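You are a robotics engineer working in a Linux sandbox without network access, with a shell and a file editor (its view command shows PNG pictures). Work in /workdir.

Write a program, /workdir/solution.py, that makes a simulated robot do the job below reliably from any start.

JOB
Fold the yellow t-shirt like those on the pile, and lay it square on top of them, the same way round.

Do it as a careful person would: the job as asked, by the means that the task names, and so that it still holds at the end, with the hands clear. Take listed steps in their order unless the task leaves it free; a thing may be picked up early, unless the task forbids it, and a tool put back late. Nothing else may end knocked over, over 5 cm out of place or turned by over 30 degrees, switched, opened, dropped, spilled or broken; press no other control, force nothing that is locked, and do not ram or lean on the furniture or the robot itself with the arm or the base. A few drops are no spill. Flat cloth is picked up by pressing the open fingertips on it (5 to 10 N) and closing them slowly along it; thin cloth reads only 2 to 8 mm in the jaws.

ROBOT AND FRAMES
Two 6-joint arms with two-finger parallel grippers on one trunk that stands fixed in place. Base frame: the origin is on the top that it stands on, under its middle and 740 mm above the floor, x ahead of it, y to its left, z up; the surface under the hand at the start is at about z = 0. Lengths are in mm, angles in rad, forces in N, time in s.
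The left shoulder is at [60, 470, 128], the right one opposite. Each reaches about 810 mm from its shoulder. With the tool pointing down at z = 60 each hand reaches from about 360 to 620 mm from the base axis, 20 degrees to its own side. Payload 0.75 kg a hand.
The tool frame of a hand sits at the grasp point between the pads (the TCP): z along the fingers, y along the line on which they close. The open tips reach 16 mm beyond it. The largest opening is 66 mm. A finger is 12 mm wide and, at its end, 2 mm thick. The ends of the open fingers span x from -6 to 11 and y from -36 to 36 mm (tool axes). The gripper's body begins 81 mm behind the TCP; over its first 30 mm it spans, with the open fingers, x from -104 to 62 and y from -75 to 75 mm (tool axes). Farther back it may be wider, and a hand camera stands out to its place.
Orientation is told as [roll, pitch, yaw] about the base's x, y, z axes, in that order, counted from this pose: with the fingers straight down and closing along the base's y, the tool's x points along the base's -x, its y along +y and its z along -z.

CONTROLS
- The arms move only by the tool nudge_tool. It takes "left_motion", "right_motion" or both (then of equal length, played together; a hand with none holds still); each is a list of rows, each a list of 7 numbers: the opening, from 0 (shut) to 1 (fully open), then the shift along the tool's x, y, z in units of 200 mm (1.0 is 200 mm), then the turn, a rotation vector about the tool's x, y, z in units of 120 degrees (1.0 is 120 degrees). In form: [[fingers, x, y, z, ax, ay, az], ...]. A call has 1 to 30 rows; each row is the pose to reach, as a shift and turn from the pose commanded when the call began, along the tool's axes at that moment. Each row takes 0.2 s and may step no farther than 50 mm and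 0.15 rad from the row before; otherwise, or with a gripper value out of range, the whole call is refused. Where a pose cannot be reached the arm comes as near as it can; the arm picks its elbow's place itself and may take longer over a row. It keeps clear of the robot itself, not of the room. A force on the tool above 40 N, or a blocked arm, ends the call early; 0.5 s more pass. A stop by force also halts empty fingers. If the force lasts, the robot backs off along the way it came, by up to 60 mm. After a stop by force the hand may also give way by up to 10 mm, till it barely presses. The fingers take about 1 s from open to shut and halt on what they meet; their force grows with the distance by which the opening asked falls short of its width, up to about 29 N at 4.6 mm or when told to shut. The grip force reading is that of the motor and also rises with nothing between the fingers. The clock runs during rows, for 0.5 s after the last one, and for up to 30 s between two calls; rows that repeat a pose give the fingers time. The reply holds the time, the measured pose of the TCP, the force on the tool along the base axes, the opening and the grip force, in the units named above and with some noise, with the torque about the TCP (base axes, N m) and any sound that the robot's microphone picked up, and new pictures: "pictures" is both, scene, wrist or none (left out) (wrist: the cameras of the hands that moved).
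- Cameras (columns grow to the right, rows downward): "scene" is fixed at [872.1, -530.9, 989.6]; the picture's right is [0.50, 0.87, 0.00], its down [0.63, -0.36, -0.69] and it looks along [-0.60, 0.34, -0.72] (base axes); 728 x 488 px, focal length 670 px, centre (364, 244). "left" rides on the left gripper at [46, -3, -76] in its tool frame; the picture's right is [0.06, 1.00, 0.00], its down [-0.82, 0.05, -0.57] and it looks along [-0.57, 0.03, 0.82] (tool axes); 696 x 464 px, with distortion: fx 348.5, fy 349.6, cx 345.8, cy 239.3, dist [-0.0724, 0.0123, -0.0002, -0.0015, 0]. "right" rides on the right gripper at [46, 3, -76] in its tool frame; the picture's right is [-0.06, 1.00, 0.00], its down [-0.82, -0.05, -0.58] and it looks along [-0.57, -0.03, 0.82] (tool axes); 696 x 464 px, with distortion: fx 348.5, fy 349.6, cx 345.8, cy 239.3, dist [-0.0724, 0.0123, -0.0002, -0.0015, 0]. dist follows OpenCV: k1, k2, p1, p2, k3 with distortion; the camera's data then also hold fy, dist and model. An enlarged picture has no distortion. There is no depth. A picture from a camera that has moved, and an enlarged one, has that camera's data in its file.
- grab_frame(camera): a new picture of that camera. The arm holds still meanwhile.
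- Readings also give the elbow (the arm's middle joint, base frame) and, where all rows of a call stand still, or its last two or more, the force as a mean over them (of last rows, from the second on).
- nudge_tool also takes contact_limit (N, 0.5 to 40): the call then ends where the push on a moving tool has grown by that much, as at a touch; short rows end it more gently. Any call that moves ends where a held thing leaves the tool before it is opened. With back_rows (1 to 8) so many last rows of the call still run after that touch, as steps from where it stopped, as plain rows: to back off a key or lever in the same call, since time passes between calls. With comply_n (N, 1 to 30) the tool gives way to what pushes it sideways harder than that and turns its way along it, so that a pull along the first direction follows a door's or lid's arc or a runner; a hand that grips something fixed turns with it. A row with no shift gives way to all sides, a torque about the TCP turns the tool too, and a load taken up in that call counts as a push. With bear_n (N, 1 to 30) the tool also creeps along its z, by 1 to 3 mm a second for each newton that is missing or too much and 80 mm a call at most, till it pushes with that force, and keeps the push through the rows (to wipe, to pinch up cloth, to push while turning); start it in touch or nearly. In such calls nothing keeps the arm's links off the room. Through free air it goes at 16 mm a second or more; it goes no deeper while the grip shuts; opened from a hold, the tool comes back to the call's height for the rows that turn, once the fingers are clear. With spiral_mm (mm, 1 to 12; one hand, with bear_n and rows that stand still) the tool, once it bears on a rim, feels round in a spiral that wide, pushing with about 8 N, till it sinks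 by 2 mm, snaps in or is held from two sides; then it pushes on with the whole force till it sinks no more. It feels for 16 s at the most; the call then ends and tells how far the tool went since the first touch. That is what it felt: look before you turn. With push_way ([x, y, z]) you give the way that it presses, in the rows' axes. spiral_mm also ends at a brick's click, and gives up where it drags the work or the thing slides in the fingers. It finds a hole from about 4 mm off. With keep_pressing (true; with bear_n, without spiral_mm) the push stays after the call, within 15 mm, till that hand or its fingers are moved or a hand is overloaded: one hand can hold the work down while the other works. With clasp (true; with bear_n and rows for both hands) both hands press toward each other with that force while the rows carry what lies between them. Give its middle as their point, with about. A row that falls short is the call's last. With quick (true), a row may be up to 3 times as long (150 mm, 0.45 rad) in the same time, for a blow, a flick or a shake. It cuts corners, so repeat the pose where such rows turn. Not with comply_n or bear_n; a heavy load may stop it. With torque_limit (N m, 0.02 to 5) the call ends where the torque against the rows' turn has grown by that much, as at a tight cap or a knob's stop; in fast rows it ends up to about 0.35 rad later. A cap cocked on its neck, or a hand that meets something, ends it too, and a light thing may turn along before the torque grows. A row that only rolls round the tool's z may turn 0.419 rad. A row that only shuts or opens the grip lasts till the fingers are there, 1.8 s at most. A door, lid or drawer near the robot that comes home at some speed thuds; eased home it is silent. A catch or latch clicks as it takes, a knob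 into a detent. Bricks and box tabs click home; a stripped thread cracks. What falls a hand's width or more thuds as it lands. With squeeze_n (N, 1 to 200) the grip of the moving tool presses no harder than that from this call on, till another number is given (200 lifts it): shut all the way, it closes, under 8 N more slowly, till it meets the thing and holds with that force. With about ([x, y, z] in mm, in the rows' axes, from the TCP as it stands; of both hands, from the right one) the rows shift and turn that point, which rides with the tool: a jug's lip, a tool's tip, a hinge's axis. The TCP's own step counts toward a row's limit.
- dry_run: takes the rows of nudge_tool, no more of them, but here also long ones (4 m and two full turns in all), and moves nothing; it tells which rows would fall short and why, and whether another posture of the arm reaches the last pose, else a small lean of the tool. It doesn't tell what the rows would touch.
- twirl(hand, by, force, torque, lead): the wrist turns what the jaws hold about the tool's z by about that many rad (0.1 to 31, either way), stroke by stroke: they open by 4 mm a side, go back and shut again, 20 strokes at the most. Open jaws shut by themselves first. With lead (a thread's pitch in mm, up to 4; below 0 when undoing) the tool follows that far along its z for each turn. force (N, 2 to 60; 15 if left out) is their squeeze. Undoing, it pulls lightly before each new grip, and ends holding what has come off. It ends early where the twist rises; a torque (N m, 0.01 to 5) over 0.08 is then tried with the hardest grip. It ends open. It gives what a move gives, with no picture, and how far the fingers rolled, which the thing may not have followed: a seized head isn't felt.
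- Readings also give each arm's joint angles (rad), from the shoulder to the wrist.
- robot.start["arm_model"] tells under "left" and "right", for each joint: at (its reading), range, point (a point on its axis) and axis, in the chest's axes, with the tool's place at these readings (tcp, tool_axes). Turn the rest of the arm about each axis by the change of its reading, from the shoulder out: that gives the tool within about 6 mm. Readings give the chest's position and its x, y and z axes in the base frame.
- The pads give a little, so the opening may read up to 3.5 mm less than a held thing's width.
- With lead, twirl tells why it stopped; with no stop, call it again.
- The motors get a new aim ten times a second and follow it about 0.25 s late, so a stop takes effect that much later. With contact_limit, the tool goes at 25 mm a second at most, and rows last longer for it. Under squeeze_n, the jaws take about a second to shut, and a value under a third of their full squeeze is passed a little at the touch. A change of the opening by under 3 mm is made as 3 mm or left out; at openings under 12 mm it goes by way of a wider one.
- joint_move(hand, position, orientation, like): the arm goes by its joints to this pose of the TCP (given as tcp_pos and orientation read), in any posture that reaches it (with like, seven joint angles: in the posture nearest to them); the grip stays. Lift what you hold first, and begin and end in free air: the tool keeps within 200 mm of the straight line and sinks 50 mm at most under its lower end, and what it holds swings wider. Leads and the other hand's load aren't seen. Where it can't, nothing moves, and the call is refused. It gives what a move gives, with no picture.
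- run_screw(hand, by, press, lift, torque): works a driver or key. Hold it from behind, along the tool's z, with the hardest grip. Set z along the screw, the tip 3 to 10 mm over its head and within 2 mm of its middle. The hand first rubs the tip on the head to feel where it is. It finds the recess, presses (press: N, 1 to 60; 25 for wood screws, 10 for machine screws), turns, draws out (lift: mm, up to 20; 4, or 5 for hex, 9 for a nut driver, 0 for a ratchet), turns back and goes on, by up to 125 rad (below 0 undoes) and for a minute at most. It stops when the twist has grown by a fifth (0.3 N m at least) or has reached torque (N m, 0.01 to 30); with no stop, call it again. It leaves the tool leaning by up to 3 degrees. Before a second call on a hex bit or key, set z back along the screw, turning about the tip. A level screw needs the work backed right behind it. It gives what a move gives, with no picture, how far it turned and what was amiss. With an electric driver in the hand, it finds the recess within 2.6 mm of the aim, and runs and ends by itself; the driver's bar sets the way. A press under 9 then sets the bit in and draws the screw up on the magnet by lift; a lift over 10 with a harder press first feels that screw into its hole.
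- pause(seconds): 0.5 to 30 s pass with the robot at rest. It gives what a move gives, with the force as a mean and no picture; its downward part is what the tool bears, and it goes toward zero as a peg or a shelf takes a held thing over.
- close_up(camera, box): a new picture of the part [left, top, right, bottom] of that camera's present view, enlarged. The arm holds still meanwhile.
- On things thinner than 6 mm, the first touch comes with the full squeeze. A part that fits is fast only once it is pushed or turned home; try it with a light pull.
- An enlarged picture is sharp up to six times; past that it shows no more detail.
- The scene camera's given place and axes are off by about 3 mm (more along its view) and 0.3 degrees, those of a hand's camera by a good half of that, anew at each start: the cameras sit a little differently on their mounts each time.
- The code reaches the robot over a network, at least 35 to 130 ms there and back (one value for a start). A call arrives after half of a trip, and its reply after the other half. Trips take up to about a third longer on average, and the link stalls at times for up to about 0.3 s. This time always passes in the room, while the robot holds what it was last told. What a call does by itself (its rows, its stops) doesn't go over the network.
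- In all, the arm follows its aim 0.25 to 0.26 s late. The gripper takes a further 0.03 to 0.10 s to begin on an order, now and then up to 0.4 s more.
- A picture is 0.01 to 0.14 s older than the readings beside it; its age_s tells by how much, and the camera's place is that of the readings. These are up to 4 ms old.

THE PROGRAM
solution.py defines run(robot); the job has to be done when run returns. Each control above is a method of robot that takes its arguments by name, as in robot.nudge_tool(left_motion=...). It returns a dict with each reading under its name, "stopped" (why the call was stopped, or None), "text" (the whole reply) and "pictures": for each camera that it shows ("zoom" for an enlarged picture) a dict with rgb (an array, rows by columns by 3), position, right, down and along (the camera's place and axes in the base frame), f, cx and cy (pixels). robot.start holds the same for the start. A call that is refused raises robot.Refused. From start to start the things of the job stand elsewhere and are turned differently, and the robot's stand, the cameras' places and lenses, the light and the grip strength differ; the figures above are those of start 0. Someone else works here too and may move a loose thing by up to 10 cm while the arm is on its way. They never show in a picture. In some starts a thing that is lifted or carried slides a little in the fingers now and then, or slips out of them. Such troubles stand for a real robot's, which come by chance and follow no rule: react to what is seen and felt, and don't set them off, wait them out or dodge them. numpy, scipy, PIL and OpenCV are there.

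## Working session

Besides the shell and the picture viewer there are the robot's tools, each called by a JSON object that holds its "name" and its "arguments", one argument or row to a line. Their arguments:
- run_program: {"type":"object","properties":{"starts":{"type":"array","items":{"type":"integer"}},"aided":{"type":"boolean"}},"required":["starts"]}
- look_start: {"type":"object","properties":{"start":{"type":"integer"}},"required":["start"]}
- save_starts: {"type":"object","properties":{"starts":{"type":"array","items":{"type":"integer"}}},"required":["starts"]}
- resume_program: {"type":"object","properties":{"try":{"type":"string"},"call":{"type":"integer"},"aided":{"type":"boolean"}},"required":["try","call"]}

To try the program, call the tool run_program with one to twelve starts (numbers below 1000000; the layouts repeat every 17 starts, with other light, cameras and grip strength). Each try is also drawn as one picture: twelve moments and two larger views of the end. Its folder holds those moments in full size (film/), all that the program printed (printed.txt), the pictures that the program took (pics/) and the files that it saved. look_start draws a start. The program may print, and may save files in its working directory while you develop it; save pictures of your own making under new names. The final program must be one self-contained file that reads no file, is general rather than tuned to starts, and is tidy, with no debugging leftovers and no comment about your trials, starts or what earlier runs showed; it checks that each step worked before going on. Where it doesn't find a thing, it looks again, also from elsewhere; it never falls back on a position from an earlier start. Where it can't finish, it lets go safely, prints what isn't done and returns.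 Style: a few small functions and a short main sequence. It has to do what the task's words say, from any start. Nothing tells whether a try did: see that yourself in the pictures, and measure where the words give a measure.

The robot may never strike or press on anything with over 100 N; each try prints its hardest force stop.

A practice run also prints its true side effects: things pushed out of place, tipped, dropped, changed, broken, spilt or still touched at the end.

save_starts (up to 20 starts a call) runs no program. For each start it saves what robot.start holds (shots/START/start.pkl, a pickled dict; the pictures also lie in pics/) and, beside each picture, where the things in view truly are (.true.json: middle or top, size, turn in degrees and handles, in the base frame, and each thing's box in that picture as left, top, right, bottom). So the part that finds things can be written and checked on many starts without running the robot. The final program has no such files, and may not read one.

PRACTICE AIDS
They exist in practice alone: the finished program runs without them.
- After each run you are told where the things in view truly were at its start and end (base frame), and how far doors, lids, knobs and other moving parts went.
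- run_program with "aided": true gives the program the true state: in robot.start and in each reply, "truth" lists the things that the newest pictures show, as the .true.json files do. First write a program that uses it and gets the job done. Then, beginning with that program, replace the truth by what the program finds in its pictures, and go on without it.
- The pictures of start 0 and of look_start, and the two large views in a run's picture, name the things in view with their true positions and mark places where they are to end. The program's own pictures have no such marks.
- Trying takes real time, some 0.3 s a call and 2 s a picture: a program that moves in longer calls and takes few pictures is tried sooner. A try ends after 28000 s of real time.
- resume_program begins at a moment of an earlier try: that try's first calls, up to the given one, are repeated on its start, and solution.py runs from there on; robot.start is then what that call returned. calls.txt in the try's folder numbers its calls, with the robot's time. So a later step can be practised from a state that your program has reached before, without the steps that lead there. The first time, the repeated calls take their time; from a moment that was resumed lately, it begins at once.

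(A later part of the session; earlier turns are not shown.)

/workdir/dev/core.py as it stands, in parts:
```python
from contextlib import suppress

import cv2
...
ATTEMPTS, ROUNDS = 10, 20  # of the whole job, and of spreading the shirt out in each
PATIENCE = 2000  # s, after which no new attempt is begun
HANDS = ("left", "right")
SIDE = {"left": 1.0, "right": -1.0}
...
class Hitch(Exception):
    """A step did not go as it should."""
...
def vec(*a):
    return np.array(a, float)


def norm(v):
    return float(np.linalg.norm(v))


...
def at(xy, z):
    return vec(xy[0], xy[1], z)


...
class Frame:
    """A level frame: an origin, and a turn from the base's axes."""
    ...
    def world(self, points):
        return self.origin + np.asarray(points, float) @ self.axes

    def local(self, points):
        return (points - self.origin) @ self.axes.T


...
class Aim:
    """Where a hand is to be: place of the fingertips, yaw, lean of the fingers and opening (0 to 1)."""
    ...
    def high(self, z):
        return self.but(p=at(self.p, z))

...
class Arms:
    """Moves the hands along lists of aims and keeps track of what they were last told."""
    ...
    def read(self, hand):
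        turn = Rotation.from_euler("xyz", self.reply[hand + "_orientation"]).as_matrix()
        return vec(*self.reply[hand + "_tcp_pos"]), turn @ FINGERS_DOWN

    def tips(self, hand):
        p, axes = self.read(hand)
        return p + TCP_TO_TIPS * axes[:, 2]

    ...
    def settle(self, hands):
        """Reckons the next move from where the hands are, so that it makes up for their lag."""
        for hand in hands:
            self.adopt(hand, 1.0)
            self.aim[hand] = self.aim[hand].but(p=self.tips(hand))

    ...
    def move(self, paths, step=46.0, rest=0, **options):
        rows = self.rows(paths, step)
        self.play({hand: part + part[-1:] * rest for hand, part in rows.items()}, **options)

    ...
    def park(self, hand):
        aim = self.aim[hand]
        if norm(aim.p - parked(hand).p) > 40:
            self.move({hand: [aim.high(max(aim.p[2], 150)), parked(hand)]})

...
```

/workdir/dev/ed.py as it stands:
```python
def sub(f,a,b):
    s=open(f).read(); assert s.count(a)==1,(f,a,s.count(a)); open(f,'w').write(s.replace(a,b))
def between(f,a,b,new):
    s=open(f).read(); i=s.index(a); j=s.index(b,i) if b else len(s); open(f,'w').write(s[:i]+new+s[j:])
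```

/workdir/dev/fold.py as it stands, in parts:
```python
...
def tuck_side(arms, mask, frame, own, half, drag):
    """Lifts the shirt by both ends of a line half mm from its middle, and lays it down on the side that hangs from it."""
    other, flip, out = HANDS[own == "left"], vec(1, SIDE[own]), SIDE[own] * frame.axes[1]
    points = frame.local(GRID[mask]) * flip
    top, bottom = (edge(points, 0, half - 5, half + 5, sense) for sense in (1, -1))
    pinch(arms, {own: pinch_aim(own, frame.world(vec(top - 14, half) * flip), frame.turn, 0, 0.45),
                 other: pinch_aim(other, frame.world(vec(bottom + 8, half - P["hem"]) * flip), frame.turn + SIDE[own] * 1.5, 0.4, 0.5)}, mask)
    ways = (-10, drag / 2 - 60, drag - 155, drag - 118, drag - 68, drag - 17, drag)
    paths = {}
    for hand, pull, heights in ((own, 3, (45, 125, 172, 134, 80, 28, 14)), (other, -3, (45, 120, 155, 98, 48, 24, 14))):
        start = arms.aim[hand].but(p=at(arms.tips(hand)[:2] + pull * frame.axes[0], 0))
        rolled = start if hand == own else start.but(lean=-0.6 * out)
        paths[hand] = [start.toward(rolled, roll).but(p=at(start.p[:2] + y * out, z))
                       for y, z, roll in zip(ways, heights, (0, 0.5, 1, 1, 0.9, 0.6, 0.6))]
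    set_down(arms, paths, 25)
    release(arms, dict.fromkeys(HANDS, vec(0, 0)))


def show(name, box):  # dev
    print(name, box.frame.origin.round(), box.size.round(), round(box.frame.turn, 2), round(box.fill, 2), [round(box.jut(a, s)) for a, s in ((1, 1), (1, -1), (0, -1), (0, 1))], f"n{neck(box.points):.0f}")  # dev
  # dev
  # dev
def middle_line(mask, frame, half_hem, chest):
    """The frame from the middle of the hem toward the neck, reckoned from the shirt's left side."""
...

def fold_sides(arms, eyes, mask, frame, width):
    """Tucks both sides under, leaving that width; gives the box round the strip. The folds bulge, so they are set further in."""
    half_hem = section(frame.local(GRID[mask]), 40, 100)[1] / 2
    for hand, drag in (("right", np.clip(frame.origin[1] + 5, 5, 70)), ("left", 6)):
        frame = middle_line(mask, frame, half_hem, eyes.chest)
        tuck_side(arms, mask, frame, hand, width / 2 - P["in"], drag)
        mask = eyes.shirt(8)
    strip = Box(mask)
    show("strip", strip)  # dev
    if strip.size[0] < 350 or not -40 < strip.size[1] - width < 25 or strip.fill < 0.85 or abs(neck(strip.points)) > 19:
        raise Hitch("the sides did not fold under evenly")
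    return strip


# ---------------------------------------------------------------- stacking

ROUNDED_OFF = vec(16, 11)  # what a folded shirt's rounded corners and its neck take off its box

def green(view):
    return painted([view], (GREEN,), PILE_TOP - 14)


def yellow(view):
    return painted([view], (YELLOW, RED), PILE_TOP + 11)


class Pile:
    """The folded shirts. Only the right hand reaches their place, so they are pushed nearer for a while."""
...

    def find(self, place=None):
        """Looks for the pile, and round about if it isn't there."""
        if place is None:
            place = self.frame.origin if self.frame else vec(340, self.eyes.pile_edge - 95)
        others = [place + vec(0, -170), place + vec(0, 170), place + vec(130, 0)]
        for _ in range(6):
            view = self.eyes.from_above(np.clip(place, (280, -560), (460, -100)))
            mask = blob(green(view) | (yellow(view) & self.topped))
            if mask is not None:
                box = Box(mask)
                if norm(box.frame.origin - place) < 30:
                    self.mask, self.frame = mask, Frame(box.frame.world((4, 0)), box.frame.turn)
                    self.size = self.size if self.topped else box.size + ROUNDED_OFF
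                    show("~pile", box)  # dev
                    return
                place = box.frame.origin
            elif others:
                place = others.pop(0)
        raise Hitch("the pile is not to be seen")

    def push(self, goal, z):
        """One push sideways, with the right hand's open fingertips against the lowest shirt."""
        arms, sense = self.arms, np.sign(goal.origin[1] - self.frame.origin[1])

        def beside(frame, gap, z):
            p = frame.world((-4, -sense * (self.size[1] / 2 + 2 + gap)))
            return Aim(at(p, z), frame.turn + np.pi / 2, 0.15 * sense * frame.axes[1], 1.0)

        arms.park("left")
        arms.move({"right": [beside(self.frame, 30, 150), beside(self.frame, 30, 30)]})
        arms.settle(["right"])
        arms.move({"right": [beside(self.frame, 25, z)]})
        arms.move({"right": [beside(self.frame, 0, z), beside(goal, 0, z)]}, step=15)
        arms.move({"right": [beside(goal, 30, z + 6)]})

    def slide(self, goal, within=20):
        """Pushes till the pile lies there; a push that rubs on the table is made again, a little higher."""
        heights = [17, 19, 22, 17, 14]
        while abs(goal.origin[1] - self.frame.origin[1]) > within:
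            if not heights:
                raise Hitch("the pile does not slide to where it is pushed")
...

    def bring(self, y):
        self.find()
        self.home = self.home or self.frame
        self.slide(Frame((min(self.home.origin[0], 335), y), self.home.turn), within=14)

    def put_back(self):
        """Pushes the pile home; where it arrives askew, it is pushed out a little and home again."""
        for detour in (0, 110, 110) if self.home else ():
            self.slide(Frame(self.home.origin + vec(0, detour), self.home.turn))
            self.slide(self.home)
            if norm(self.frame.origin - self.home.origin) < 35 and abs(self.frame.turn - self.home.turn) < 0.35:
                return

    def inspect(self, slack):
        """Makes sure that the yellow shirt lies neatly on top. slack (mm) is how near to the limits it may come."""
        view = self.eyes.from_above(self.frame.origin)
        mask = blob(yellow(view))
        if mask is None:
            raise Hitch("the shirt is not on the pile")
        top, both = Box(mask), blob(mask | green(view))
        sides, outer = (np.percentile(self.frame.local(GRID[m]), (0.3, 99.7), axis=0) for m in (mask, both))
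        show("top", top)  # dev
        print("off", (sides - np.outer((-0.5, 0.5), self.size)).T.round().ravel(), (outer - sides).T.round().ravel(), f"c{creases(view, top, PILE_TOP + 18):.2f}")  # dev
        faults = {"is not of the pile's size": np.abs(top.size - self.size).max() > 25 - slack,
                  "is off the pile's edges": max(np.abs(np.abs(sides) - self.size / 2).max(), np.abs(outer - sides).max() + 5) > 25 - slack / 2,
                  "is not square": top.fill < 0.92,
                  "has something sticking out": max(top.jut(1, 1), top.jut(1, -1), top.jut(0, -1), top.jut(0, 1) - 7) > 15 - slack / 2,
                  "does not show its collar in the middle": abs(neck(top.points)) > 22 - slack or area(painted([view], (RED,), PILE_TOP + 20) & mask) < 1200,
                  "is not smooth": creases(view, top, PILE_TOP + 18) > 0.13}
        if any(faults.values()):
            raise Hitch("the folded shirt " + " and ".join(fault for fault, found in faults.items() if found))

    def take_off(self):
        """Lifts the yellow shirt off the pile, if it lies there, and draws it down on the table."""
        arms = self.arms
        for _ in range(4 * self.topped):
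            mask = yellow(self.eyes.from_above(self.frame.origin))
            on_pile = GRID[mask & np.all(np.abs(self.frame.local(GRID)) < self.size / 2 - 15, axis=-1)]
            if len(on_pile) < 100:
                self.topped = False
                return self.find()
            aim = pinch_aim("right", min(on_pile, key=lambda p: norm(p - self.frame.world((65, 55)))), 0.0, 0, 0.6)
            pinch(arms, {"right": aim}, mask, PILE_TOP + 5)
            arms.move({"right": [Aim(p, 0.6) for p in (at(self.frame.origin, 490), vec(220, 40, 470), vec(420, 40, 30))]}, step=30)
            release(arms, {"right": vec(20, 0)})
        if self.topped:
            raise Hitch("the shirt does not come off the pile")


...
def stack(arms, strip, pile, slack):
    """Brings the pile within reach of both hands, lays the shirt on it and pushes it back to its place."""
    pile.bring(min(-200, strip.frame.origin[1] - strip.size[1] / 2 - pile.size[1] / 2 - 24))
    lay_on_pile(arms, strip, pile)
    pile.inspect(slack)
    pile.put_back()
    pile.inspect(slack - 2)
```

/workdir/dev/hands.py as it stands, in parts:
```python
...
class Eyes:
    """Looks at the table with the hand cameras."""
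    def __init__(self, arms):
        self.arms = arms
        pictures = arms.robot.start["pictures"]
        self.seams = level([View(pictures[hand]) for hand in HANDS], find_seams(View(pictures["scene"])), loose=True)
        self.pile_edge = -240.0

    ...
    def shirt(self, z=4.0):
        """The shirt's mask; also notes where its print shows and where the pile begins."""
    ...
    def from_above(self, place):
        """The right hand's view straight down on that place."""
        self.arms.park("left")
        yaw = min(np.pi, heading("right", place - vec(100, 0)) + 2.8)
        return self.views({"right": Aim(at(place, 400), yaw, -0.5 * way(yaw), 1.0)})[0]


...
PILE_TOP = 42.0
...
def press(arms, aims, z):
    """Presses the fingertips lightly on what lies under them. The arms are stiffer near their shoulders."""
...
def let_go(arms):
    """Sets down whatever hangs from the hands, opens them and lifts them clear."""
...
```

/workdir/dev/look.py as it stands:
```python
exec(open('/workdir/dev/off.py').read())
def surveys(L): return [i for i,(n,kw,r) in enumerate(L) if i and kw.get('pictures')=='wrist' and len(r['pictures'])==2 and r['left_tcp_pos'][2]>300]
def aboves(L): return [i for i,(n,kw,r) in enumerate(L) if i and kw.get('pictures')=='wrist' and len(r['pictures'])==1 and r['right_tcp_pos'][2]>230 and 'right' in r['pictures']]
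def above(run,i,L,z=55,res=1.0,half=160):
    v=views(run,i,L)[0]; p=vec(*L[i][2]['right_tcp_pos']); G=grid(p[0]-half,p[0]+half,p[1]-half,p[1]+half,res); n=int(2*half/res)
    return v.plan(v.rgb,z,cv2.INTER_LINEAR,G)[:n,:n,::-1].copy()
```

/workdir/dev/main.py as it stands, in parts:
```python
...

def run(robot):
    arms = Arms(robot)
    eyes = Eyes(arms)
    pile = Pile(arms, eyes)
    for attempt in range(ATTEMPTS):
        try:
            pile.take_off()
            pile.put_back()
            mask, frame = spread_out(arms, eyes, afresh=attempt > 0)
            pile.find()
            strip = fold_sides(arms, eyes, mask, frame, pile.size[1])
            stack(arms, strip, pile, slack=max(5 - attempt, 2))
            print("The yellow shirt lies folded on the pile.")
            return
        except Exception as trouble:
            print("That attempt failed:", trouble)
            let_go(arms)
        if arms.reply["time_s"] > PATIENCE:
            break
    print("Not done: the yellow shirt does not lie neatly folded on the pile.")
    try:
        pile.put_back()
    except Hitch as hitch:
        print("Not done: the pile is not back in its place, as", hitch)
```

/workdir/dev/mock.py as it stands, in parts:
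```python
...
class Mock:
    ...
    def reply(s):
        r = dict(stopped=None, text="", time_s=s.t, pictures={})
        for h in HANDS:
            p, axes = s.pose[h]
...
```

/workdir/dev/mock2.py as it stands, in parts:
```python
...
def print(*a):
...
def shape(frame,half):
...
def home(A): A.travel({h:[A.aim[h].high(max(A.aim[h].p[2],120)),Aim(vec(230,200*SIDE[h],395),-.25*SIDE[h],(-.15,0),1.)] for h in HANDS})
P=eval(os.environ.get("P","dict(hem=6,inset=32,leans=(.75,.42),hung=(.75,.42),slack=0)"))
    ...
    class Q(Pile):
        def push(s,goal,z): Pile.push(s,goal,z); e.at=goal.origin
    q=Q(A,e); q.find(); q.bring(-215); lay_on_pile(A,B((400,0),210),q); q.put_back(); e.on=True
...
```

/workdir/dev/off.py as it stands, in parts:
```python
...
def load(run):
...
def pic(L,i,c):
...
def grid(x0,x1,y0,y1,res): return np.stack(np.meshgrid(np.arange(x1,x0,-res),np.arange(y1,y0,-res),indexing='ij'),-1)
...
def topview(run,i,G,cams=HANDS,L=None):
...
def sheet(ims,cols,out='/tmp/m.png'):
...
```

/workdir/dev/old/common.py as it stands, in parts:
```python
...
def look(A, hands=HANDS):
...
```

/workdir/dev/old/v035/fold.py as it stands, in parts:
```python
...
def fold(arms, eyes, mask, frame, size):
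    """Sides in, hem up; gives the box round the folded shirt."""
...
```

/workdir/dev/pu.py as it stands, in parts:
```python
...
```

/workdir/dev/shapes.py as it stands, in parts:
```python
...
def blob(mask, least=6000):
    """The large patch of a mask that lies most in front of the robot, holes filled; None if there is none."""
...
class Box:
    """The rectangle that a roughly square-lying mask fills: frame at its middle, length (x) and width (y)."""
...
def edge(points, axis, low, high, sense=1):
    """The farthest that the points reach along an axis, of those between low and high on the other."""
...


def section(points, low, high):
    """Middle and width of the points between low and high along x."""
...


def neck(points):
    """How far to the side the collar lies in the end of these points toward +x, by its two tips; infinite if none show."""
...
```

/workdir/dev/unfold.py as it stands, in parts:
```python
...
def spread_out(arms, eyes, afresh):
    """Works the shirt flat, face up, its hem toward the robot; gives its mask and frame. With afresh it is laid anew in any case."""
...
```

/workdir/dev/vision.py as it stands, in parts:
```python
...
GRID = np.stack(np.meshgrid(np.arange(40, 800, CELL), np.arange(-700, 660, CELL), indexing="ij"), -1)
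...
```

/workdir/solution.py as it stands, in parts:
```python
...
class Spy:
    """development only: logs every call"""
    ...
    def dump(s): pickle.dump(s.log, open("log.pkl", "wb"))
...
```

```bash
cd /workdir/dev; python3 sum.py 051; python3 stops.py 051 | cut -c1-170; python3 wp.py 051; python3 pu.py 051 | grep 906; rm -f /tmp/m.png; python3 topm.py 051
```

```text
900: |h00T387 |p h00T371 |h10UT284 |0.7p V 0@61 strip[423 174] [15,5,2,12] n-4  c0.09  c0.10 GOOD |h00T405 |p h00T385 |p h03T303 |h00 mRT321 |h10T310 |0.6 h09UT314 |0.5p V 0@228 END
901: |h00T372 |p h00T354 |h09UT302 |0.5p V 1@61 mR strip[415 170] [4,12,9,16] n-4  c0.13 END108:does not show its collar in the middle |p h00T343 |p h04T322 |h00T342 |p h09 mL mL mL !196:a pinch missed the cloth |p h07T320 |1.4p h09T318 |0.6p h00T392 |h10T322 END
902: |h00T374 |p h00T364 |h00T328 |p h07UT319 |0.6p V 1@75 strip[419 192] [8,8,8,12] n25 END96:the sides did not fold under evenly |p h00T455 |p h00T374 |p h00T327 |h09T287 |1.2p h10T302 |0.8p V 0@169 strip[419 196] [11,6,2,15] n23 END189:the sides did not fold under evenly
903: |h00 mR mRT193 |h01T348 |p h09T315 |0.6p V 0@51 strip[415 183] [5,8,2,16] n-2  c0.03 END94:is not of the pile's size+is off the pile's edges+has  |h00T385 |p h03T333 |3.7 h07T309 !159:the cloth slipped from a hand |1.6p h09T322 |0.5p V 1@177 strip[407 186] [4,6,2,14] n2  c0.17 END218:has something sticking out+is not smooth
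904: |h00T376 |p h00T364 |h10UT291 |0.7p V 1@59 strip[421 181] [16,8,3,16] n0  c0.35 END100:has something sticking out+does not show its collar i |h00T326 |p h10T301 |1.2p h09T312 |0.7p V 1@164 strip[422 182] [13,3,5,11] n7  c0.05 END205:is not of the pile's size+is off the pile's edges
905: |h00 !6:the cloth slipped from a hand |h06T351 |h00T392 |h03T321 |1.3 h09UT308 |p h10T351 |p h08T303 |1.2p h10T297 |1.0p h01T313 |4.0 h10 mRT274 |1.6p h03T308 |1.3p h00 !178:the cloth slipped from a hand |h04T380 |h10T312 |0.6p V 0@212 strip[427 180] [17,13,3,15] n7  c0.11 END
906: |h00T329 |p h08UT288 |1.2 h10UT300 !65:the cloth slipped from a hand |1.4p h08T294 |1.2p h00T430 |h10T300 |0.4p V 1@110 strip[423 184] [6,4,2,15] n10  c0.07  c0.07 END158:is not of the pile's size+has something sticking out
907: |h00 mRT375 |h08T304 |3.5p h01 mR mRT325 |4.0 h10T312 |1.0p h09T306 |0.5p V 0@97 strip[420 188] [4,2,4,8] n-13  c0.17 END138:is not smooth |h00T342 |p h04T239 |h04T345 |p h00T403 |h10T294 |2.1p h09T300 |0.5p V 1@244 END
908: |h00T389 |p h00T366 |h00T316 |p h08UT303 |0.8p V 1@72 strip[410 181] [22,12,0,8] n5  c0.06  c0.05 GOOD |h00T393 |p h00T433 |h03T289 |h00 mLT423 |h00T325 |p h00T484 |h02 mL mL mL !238:a pinch missed the cloth |h00 END
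909: |h00T294 |p h07UT349 |h09UT275 |1.5p h10T290 |1.1p h00T445 |h09T310 |0.3p V 0@110 strip[427 192] [4,4,0,16] n8  c0.05  c0.05 GOOD
910: |h00T268 |p h10UT311 |0.4 h08UT315 |1.3p h08T319 |0.9p V 0@80 strip[382 174] [13,7,5,7] n8  c0.18 END121:has something sticking out+is not smooth |h00T367 |h10T311 |0.4p h10T303 |0.4p V 0@185 strip[423 175] [12,4,2,16] n0  c0.05  c0.05 GOOD
911: |h00T364 |p h00T360 |h09UT286 |0.8p V 0@60 strip[410 186] [11,3,16,11] n-2  c0.08  c0.08 GOOD |p h00T342 |h00T319 |4.5 h08 mRT306 |1.2p h10T309 |0.4p V 1@183 strip[419 191] [9,9,4,8] n0  c0.11 END225:is not of the pile's size+is off the pile's edges+has
051 0 9 strip [185. 178. 183. 179. 182.] [13. 13. 11.  8. 11.] top [165. 187. 192. 195. 228.  -0.] [11. 10. 14. 13.  5.  7.]
051 1 8 strip [183. 180. 178. 176. 183.] [13. 10.  8.  6.  6.] top [176. 196. 208. 204. 229.   0.] [ 8. 12. 14. 14.  5. 13.]
906 +z17>13F5s0 -z18>21F12s0
```

View /tmp/m.png

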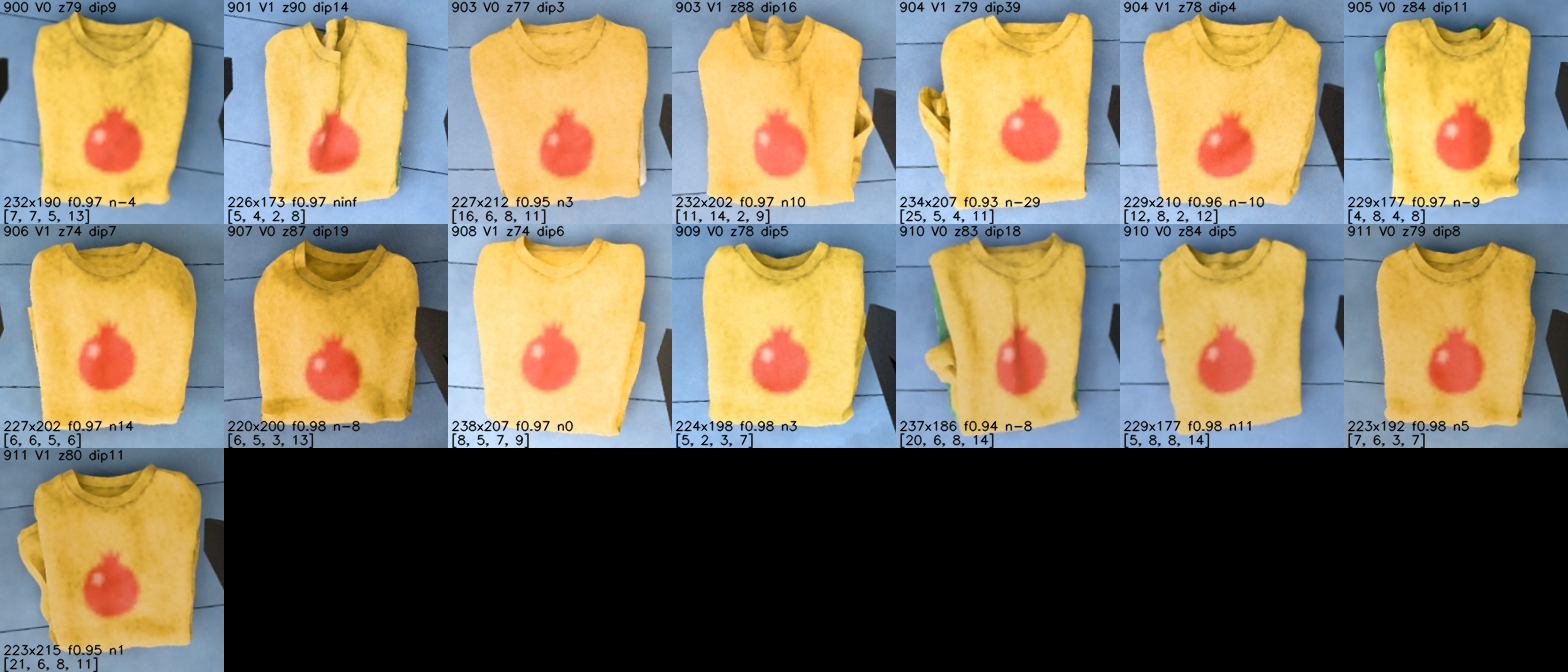

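```bash
cd /workdir/dev; python3 pr.py 051 > /dev/null; python3 - <<'EOF'
import numpy as np
np.set_printoptions(precision=1,suppress=True,linewidth=200)
R=np.load('/tmp/pr.npy')
for s in range(900,912):
    m=(R[:,0]==s)&(R[:,2]==-1); print(s,np.percentile(R[m,5],(10,50,90)).round(),end='; ')
print(); print('start i side x y z r lean leandir F0 F1 Flast Fclosed gap q4')
for x in R[R[:,13]<=1.0]: print(x[:7].round().astype(int),x[7:9].round(1),x[9:13].round().astype(int),x[13:])
ok=R[:,13]>1
for lo,hi in ((0,9),(9,11),(11,13),(13,15),(15,30)):
    m=(R[:,12]>=lo)&(R[:,12]<hi); print(lo,hi,m.sum(),round(1-ok[m].mean(),2),np.median(R[m,13]))
EOF
rm -f /tmp/m.png; python3 - <<'EOF'
exec(open('/workdir/dev/look.py').read())
ims=[]
for run,i in (('051_start901',196),('051_start908',238)):
    L=load(run); S=[j for j in surveys(L) if j<i][-1]; m=topview(run,S,grid(130,700,-310,330,1.6),L=L); ims.append(m)
    ims.append(cv2.resize(pic(L,S+1,'left')['rgb'][...,::-1],(m.shape[1],m.shape[0]*3//4))); ims[-1]=cv2.copyMakeBorder(ims[-1],0,m.shape[0]-ims[-1].shape[0],0,0,0)
sheet(ims,4)
EOF
```

```text
900 [2. 3. 9.]; 901 [ 3.  5. 12.]; 902 [2. 5. 8.]; 903 [0. 5. 7.]; 904 [1. 4. 8.]; 905 [2. 4. 9.]; 906 [1. 2. 7.]; 907 [-3.  3.  6.]; 908 [2. 4. 9.]; 909 [1. 2. 6.]; 910 [ 3.  5. 10.]; 911 [1. 4. 8.]; 
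start i side x y z r lean leandir F0 F1 Flast Fclosed gap q4
[900 169  -1 497 -79  10 586] [0.4 0.6] [ 3 10 12 14] [0.3 1. ]
[901  74  -1 188  71  12 556] [0.5 0.2] [ 2 12 13 11] [0.  0.5]
[ 901  176    1  194 -172   -6  656] [ 0.8 -1. ] [ 1  1 12 14] [0.  1.1]
[ 903    2   -1  380 -194    4  422] [0.4 1.6] [ 2  3 10 10] [0.  1.1]
[ 905  140   -1  525 -143    5  568] [0.  0.3] [ 2 10 13 10] [0.  1.4]
[907   2  -1 431   4  -4 601] [0.4 1.2] [ 0  4 15 12] [0.  1.3]
[907  42  -1 593 -64  -3 670] [0.8 0.8] [ 1  3 16  9] [0. 1.]
[908 174   1 569  50   6 660] [0.8 0.9] [ 0  8 12  9] [0. 1.]
[908 221   1 485 -99   4 710] [0.8 0.6] [ 1  8 12 12] [0.  0.8]
[911 151  -1 502 -98   4 577] [ 0.  -0.6] [-1  3 16 11] [0.  1.4]
0 9 33 0.06 3.2
9 11 91 0.03 2.9
11 13 140 0.02 3.1
13 15 51 0.04 3.1
15 30 14 0.0 3.1Traceback (most recent call last):
  File "<stdin>", line 5, in <module>
  File "<string>", line 14, in pic
KeyError: 'left'
```

View /tmp/m.png

```text
The path /tmp/m.png does not exist. Please provide a valid path.
```

```bash
cd /workdir/dev; grep -h "^## ~pile" ../runs/0{49,50,51}*/log.txt | grep -c ninf; grep -h "^## ~pile" ../runs/0{49,50,51}*/log.txt | wc -l; sed -n '/^## V/,/^## strip/p' ../runs/051_start902/log.txt | grep "^## " | cut -c1-100 | grep -v pile; rm -f /tmp/m.png; python3 st2.py 051 902.0 902.1 901.0 903.1 904.0 911.1
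```

```text
0
209
## V 1 @ 75
## ~line 157 -18.0
## ~drift [2. 4.] 0.94
## ~drift [ 6. -2.] 0.96
## ~down {'right': [-2.0, -1.0, 2.0], 'left': [2.0, -1.0, 2.0]}
## ~line 157 -8.0
## ~drift [ 0. -4.] 0.94
## ~drift [ 0. -2.] 0.98
## ~down {'left': [1.0, -3.0, 4.0], 'right': [-0.0, 1.0, 1.0]}
## strip [391. -11.] [419. 192.] 0.0 1.0 [8, 8, 8, 12] n25
## V 0 @ 169
## ~line 151 11.0
## ~drift [0. 0.] 0.93
## ~drift [8. 2.] 0.95
## ~down {'right': [-2.0, 2.0, 0.0], 'left': [-0.0, 1.0, 2.0]}
## ~line 151 5.0
## ~drift [ 0. -2.] 0.94
## ~drift [0. 0.] 0.98
## ~down {'left': [-0.0, 1.0, 2.0], 'right': [1.0, -0.0, 2.0]}
## strip [382.   2.] [419. 196.] 0.02 1.0 [11, 6, 2, 15] n23
```

View /tmp/m.png

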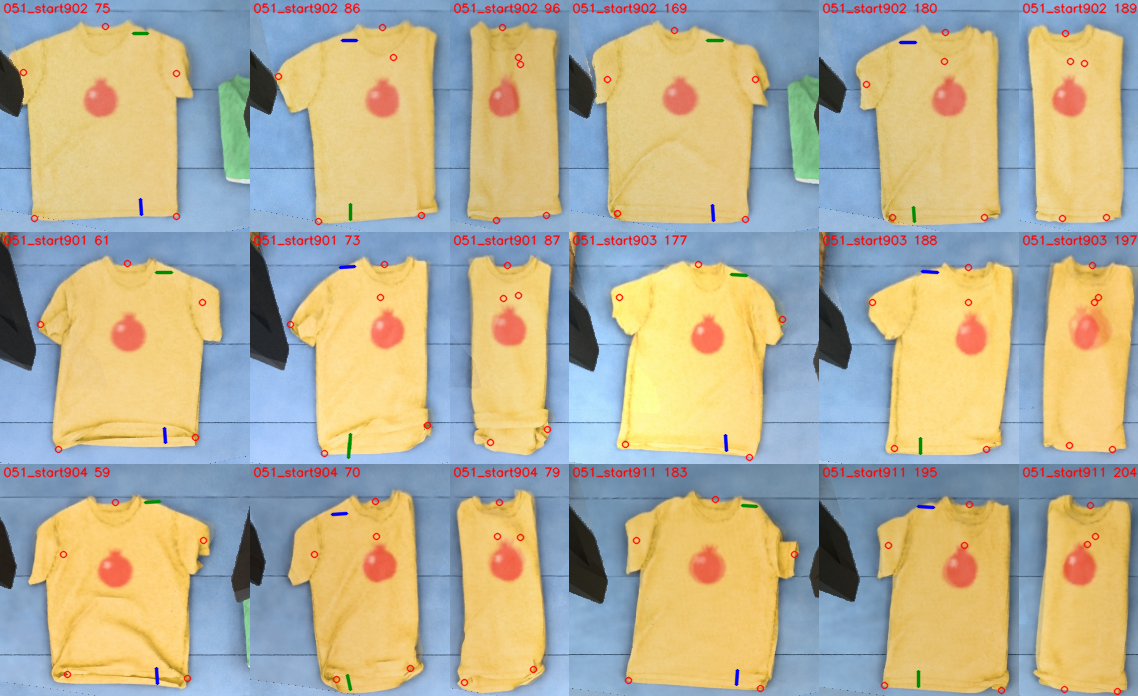

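```bash
cd /workdir/dev; cat > /tmp/e.py <<'EOF'
from ed import *
sub('core.py','from contextlib import suppress\n','''"""Folds the yellow t-shirt and lays it on the pile.

The shirt is hung from both hands and drawn down on the table till it lies flat, face up. Its sides are tucked
under, and the strip is lifted by its middle and laid double on the pile, which is pushed within reach of both
hands for this and then back. The result is measured; a shirt that is not neat is taken off and folded anew.
"""
from contextlib import suppress
''')
sub('fold.py','half - P["hem"]','half - 15')
between('fold.py','def fold_sides(','''

# ---------------------------------------------------------------- stacking''','''def fold_sides(arms, eyes, mask, frame, width, excess):
    """Tucks both sides under, leaving that width; gives the box round the strip.

    excess holds, for each side, how much too wide it has come out so far; the fold is set that much further in."""
    half, half_hem = width / 2 - 5, section(frame.local(GRID[mask]), 40, 100)[1] / 2
    for hand, drag in (("right", np.clip(frame.origin[1] + 5, 5, 70)), ("left", 6)):
        frame = middle_line(mask, frame, half_hem, eyes.chest)
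        tuck_side(arms, mask, frame, hand, half - excess[hand], drag)
        mask = eyes.shirt(8)
    strip = Box(mask)
    show("strip", strip)  # dev
    collar = neck(strip.points)
    if strip.size[0] < 350 or strip.fill < 0.85 or abs(collar) > 40:
        raise Hitch("the sides did not fold under")
    for hand in HANDS:
        error = SIDE[hand] * (edge(strip.points, 1, 110, 170, SIDE[hand]) - collar) - half
        excess[hand] = np.clip(excess[hand] + 0.8 * (error - np.clip(error, -9, 11)), -8, 14)
    print("~excess", excess)  # dev
    if not -35 < strip.size[1] - width < 20 or abs(collar) > 19:
        raise Hitch("the sides did not fold under evenly")
    return strip
''')
between('fold.py','    def find(self','    def bring(','''    def find(self, place=None):
        """Looks for the pile, and round about if it isn't there."""
        if place is None:
            place = self.frame.origin if self.frame else vec(340, self.eyes.pile_edge - 95)
        others = [vec(370, y) for y in (-330, -500, -160)]
        for _ in range(7):
            view = self.eyes.from_above(np.clip(place, (280, -560), (460, -100)))
            mask = blob(green(view) | (yellow(view) & self.topped))
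            if mask is not None:
                box = Box(mask)
                if norm(box.frame.origin - place) < 30:
                    self.mask, self.frame = mask, Frame(box.frame.world((4, 0)), box.frame.turn)
                    if not self.topped:
                        self.size, self.collar_far = box.size + ROUNDED_OFF, abs(neck(box.points)) < 30
                    show("~pile", box)  # dev
                    return
                place = box.frame.origin
            elif others:
                place = others.pop(0)
        raise Hitch("the pile is not to be seen")

    def push(self, goal):
        """One push sideways, with the right hand's open fingertips against the lowest shirt. They feel for the table first."""
        arms, sense = self.arms, np.sign(goal.origin[1] - self.frame.origin[1])

        def beside(frame, gap, z):
            p = frame.world((-4, -sense * (self.size[1] / 2 + 2 + gap)))
            return Aim(at(p, z), frame.turn + np.pi / 2, 0.15 * sense * frame.axes[1], 1.0)

        start = beside(self.frame, 30, 30)
        arms.park("left")
        arms.move({"right": [start.high(150), start]})
        press(arms, {"right": start}, 0)
        z = min(arms.tips("right")[2], 7) + 11
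        arms.move({"right": [start.high(75), start]})
        arms.settle(["right"])
        arms.move({"right": [beside(self.frame, 25, z)]})
        arms.move({"right": [beside(self.frame, 0, z), beside(goal, 0, z)]}, step=15)
        arms.move({"right": [beside(goal, 30, z + 6)]})

    def slide(self, goal, within=20):
        """Pushes till the pile lies there."""
        for pushes in range(6):
            if abs(goal.origin[1] - self.frame.origin[1]) < within + 2 * pushes:
                return
            with suppress(Hitch):
                self.push(goal)
            self.find(goal.origin)
        raise Hitch("the pile does not slide to where it is pushed")

''')
between('fold.py','    def put_back(','    def inspect(','''    def put_back(self):
        """Pushes the pile home; where it arrives askew, it is pushed out a little and home again."""
        if self.home is None:
            return
        for _ in range(3):
            self.slide(self.home)
            if norm(self.frame.origin - self.home.origin) < 35 and abs(self.frame.turn - self.home.turn) < 0.35:
                return
            self.slide(Frame(self.home.origin + vec(0, 100), self.home.turn))
        self.slide(self.home)

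''')
sub('fold.py','mask, PILE_TOP + 5)','mask, PILE_TOP + 9)')
sub('hands.py','self.pile_edge = -240.0','self.pile_edge = GRID[..., 1].min()')
between('main.py','def run(',None,'''def run(robot):
    arms = Arms(robot)
    eyes = Eyes(arms)
    pile = Pile(arms, eyes)
    excess = dict.fromkeys(HANDS, 0.0)
    for attempt in range(ATTEMPTS):
        try:
            pile.take_off()
            pile.put_back()
            mask, frame = spread_out(arms, eyes, afresh=attempt > 0)
            pile.find()
            strip = fold_sides(arms, eyes, mask, frame, pile.size[1], excess)
            stack(arms, strip, pile, slack=max(5 - attempt, 2))
            print("The yellow shirt lies folded on the pile." if pile.collar_far else
                  "Not done: the yellow shirt lies on the pile, but may not lie the same way round.")
            return
        except Exception as trouble:
            print("That attempt failed:", trouble)
            let_go(arms)
        if arms.reply["time_s"] > PATIENCE:
            break
    print("Not done: the yellow shirt does not lie neatly folded on the pile.")
    try:
        pile.put_back()
    except Hitch as hitch:
        print("Not done: the pile is not back in its place, as", hitch)
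''')
sub('mock2.py','''        def push(s,goal,z): Pile.push(s,goal,z); e.at=goal.origin''','''        def push(s,goal): Pile.push(s,goal); e.at=goal.origin''')
EOF
PYTHONPATH=. python3 /tmp/e.py; cat > final.sh <<'EOF'
#!/bin/bash
cd /workdir/dev; cat core.py vision.py shapes.py hands.py unfold.py fold.py main.py | grep -v '# dev$' > ../solution.py; python3 -m py_compile ../solution.py && echo built final; wc -l ../solution.py
EOF
chmod +x final.sh; python3 mock2.py fp 2>&1 | cut -c1-150 | grep -v "^--"; ./final.sh; python3 -m pyflakes ../solution.py 2>&1 | head; grep -n "print(" ../solution.py; awk 'length>150' ../solution.py | wc -l
cat > f9.py <<'EOF'
_run = run
def run(robot):
    S = Spy(robot); S.cap = 900
    try: _run(S)
    except SystemExit: pass
    finally: S.dump()
EOF
grep -n -E "^(14[0-9]|15[0-3]) " ../runs/051_start906/log.txt | cut -c1-100
```

```text
built final
1123 ../solution.py
python3.13: No module named pyflakes
880:            print("Trying again:", hitch)
1111:            print("The yellow shirt lies folded on the pile." if pile.collar_far else
1115:            print("That attempt failed:", trouble)
1119:    print("Not done: the yellow shirt does not lie neatly folded on the pile.")
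1123:        print("Not done: the pile is not back in its place, as", hitch)
5
341:140 nudge t=381.9 w=2206 | l2 [231, -128, 145] F[0, -1, -4] g48.5/0 | r2 [242, -301, 156] F[1, 0
343:141 nudge t=384.4 w=2211 | l9 [372, 55, 62] F[0, 0, 2] g60.5/0 | r9 [380, -56, 52] F[0, 0, 3] g6
347:142 nudge t=386.8 w=2224 | l5 [376, 53, 24] F[0, -2, 11] g59.6/0 | r5 [380, -54, 24] F[0, -3, 10
349:143 nudge t=387.8 w=2231 | l2 [376, 53, 24] F[-1, 3, 16] g59.8/0 | r2 [381, -53, 23] F[-2, -5, 1
351:144 nudge t=393.6 w=2318 | l2 [371, 50, 24] F[-3, 0, 13] g7.4/10 | r2 [380, -51, 23] F[0, 0, 12]
353:145 nudge t=398.3 w=2382 | l20 [416, -142, 287] F[-6, 9, -2] g6.4/8 | r20 [433, -247, 291] F[1, 
355:146 nudge t=402.1 w=2437 | l16 [230, -158, 67] F[4, -11, -1] g6.7/8 | r16 [237, -274, 85] F[5, 2
357:147 nudge t=402.9 w=2448 | l1 [227, -158, 67] F[3, -8, -2] g6.7/9 | r1 [236, -274, 75] F[1, 0, 4
360:148 nudge t=404.3 w=2467 | l2 [219, -159, 67] F[2, -7, -2] g39.6/0 | r2 [235, -273, 74] F[0, -2,
362:149 nudge t=405.3 w=2478 | l2 [197, -162, 70] F[3, -12, -3] g39.6/0 | r2 [210, -276, 76] F[5, 1,
364:150 nudge t=406.3 w=2489 | l2 [195, -125, 144] F[2, -9, -1] g39.6/0 | r2 [206, -315, 140] F[0, 0
366:151 nudge t=409.5 w=2498 | l13 [256, 382, 350] F[0, 0, -3] g66.0/0
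368:152 nudge t=413.1 w=2506 | r15 [307, -207, 416] F[-2, -5, -7] g65.5/0 pictures=wrist
372:153 nudge t=417.0 w=2512 | r14 [306, -81, 48] F[-1, 1, 2] g65.5/0
```

```bash
cd /workdir/dev; cat > f10.py <<'EOF'
def run(robot):
    S = Spy(robot); arms = Arms(S); eyes = Eyes(arms); pile = Pile(arms, eyes)
    try:
        pile.find(); y = pile.frame.origin[1]
        for _ in range(2):
            pile.bring(max(y + 60, -240)); pile.put_back()
        print("far", pile.collar_far)
    except Hitch as h: print("END", h)
    finally: S.dump()
EOF
./b.sh core.py vision.py shapes.py hands.py unfold.py fold.py dbg.py f10.py
```

```text
built
```

{"name": "run_program", "arguments": {
  "starts": [907,902,806,910],
  "aided": true
}}

```text
start 907: the program ran to its end; ended at 69 s after 36 calls; force stops 0; side effects: none; picture: runs/052_start907/film.png
truly, at the start (base frame, mm): yellow t-shirt middle [347.0, 53.0, 22.0], its own corners (two of the hem, then the upper outer ends) [[308.0, 13.0, 3.0], [349.0, 60.0, 2.0], [400.0, 7.0, 1.0], [266.0, 145.0, 2.0]], the middle of its top edge [378.0, 102.0, 2.0], 22% lying open; folded green t-shirt middle [321.0, -335.0, 31.0], turned -89.0 degrees; folded white t-shirt middle [320.0, -343.0, 10.0], turned -91.0 degrees
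truly, at the end (base frame, mm): yellow t-shirt middle [347.0, 53.0, 22.0], its own corners (two of the hem, then the upper outer ends) [[308.0, 13.0, 3.0], [349.0, 60.0, 2.0], [400.0, 7.0, 1.0], [266.0, 145.0, 2.0]], the middle of its top edge [378.0, 102.0, 2.0], 22% lying open; folded green t-shirt middle [310.0, -334.0, 31.0], turned -97.0 degrees

start 902: the program ran to its end; ended at 67 s after 35 calls; force stops 0; side effects: none; picture: runs/052_start902/film.png
truly, at the start (base frame, mm): yellow t-shirt middle [349.0, 70.0, 22.0], its own corners (two of the hem, then the upper outer ends) [[330.0, 18.0, 3.0], [348.0, 77.0, 2.0], [416.0, 49.0, 1.0], [237.0, 121.0, 2.0]], the middle of its top edge [357.0, 127.0, 2.0], 22% lying open; folded green t-shirt middle [371.0, -285.0, 31.0], turned -89.0 degrees; folded white t-shirt middle [370.0, -293.0, 10.0], turned -91.0 degrees
truly, at the end (base frame, mm): yellow t-shirt middle [349.0, 70.0, 22.0], its own corners (two of the hem, then the upper outer ends) [[330.0, 18.0, 3.0], [348.0, 77.0, 2.0], [416.0, 49.0, 1.0], [237.0, 121.0, 2.0]], the middle of its top edge [357.0, 127.0, 2.0], 22% lying open; folded green t-shirt middle [364.0, -284.0, 31.0], turned -93.0 degrees; folded white t-shirt middle [367.0, -287.0, 10.0], turned -93.0 degrees

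start 806: the program ran to its end; ended at 70 s after 36 calls; force stops 0; side effects: none; picture: runs/052_start806/film.png
truly, at the start (base frame, mm): yellow t-shirt middle [311.0, -46.0, 22.0], its own corners (two of the hem, then the upper outer ends) [[278.0, -91.0, 3.0], [311.0, -39.0, 2.0], [369.0, -84.0, 1.0], [216.0, 33.0, 2.0]], the middle of its top edge [333.0, 7.0, 2.0], 21% lying open; folded green t-shirt middle [321.0, -335.0, 31.0], turned -89.0 degrees; folded white t-shirt middle [320.0, -343.0, 10.0], turned -91.0 degrees; wicker basket middle [590.0, 530.0, 35.0], turned -6.0 degrees
truly, at the end (base frame, mm): yellow t-shirt middle [310.0, -53.0, 19.0], its own corners (two of the hem, then the upper outer ends) [[277.0, -95.0, 2.0], [314.0, -42.0, 2.0], [369.0, -92.0, 1.0], [220.0, 33.0, 1.0]], the middle of its top edge [338.0, 2.0, 3.0], 22% lying open; folded green t-shirt middle [323.0, -331.0, 31.0], turned -95.0 degrees

start 910: the program ran to its end; ended at 69 s after 36 calls; force stops 0; side effects: none; picture: runs/052_start910/film.png
truly, at the start (base frame, mm): yellow t-shirt middle [260.0, 65.0, 22.0], its own corners (two of the hem, then the upper outer ends) [[217.0, 30.0, 3.0], [263.0, 72.0, 2.0], [308.0, 14.0, 1.0], [189.0, 166.0, 2.0]], the middle of its top edge [296.0, 111.0, 2.0], 22% lying open; folded green t-shirt middle [321.0, -335.0, 31.0], turned -89.0 degrees; folded white t-shirt middle [320.0, -343.0, 10.0], turned -91.0 degrees
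truly, at the end (base frame, mm): yellow t-shirt middle [260.0, 65.0, 22.0], its own corners (two of the hem, then the upper outer ends) [[217.0, 30.0, 3.0], [263.0, 72.0, 2.0], [308.0, 14.0, 1.0], [189.0, 166.0, 2.0]], the middle of its top edge [296.0, 111.0, 2.0], 22% lying open; folded green t-shirt middle [320.0, -339.0, 31.0], turned -91.0 degrees; folded white t-shirt middle [323.0, -340.0, 10.0], turned -91.0 degrees
```

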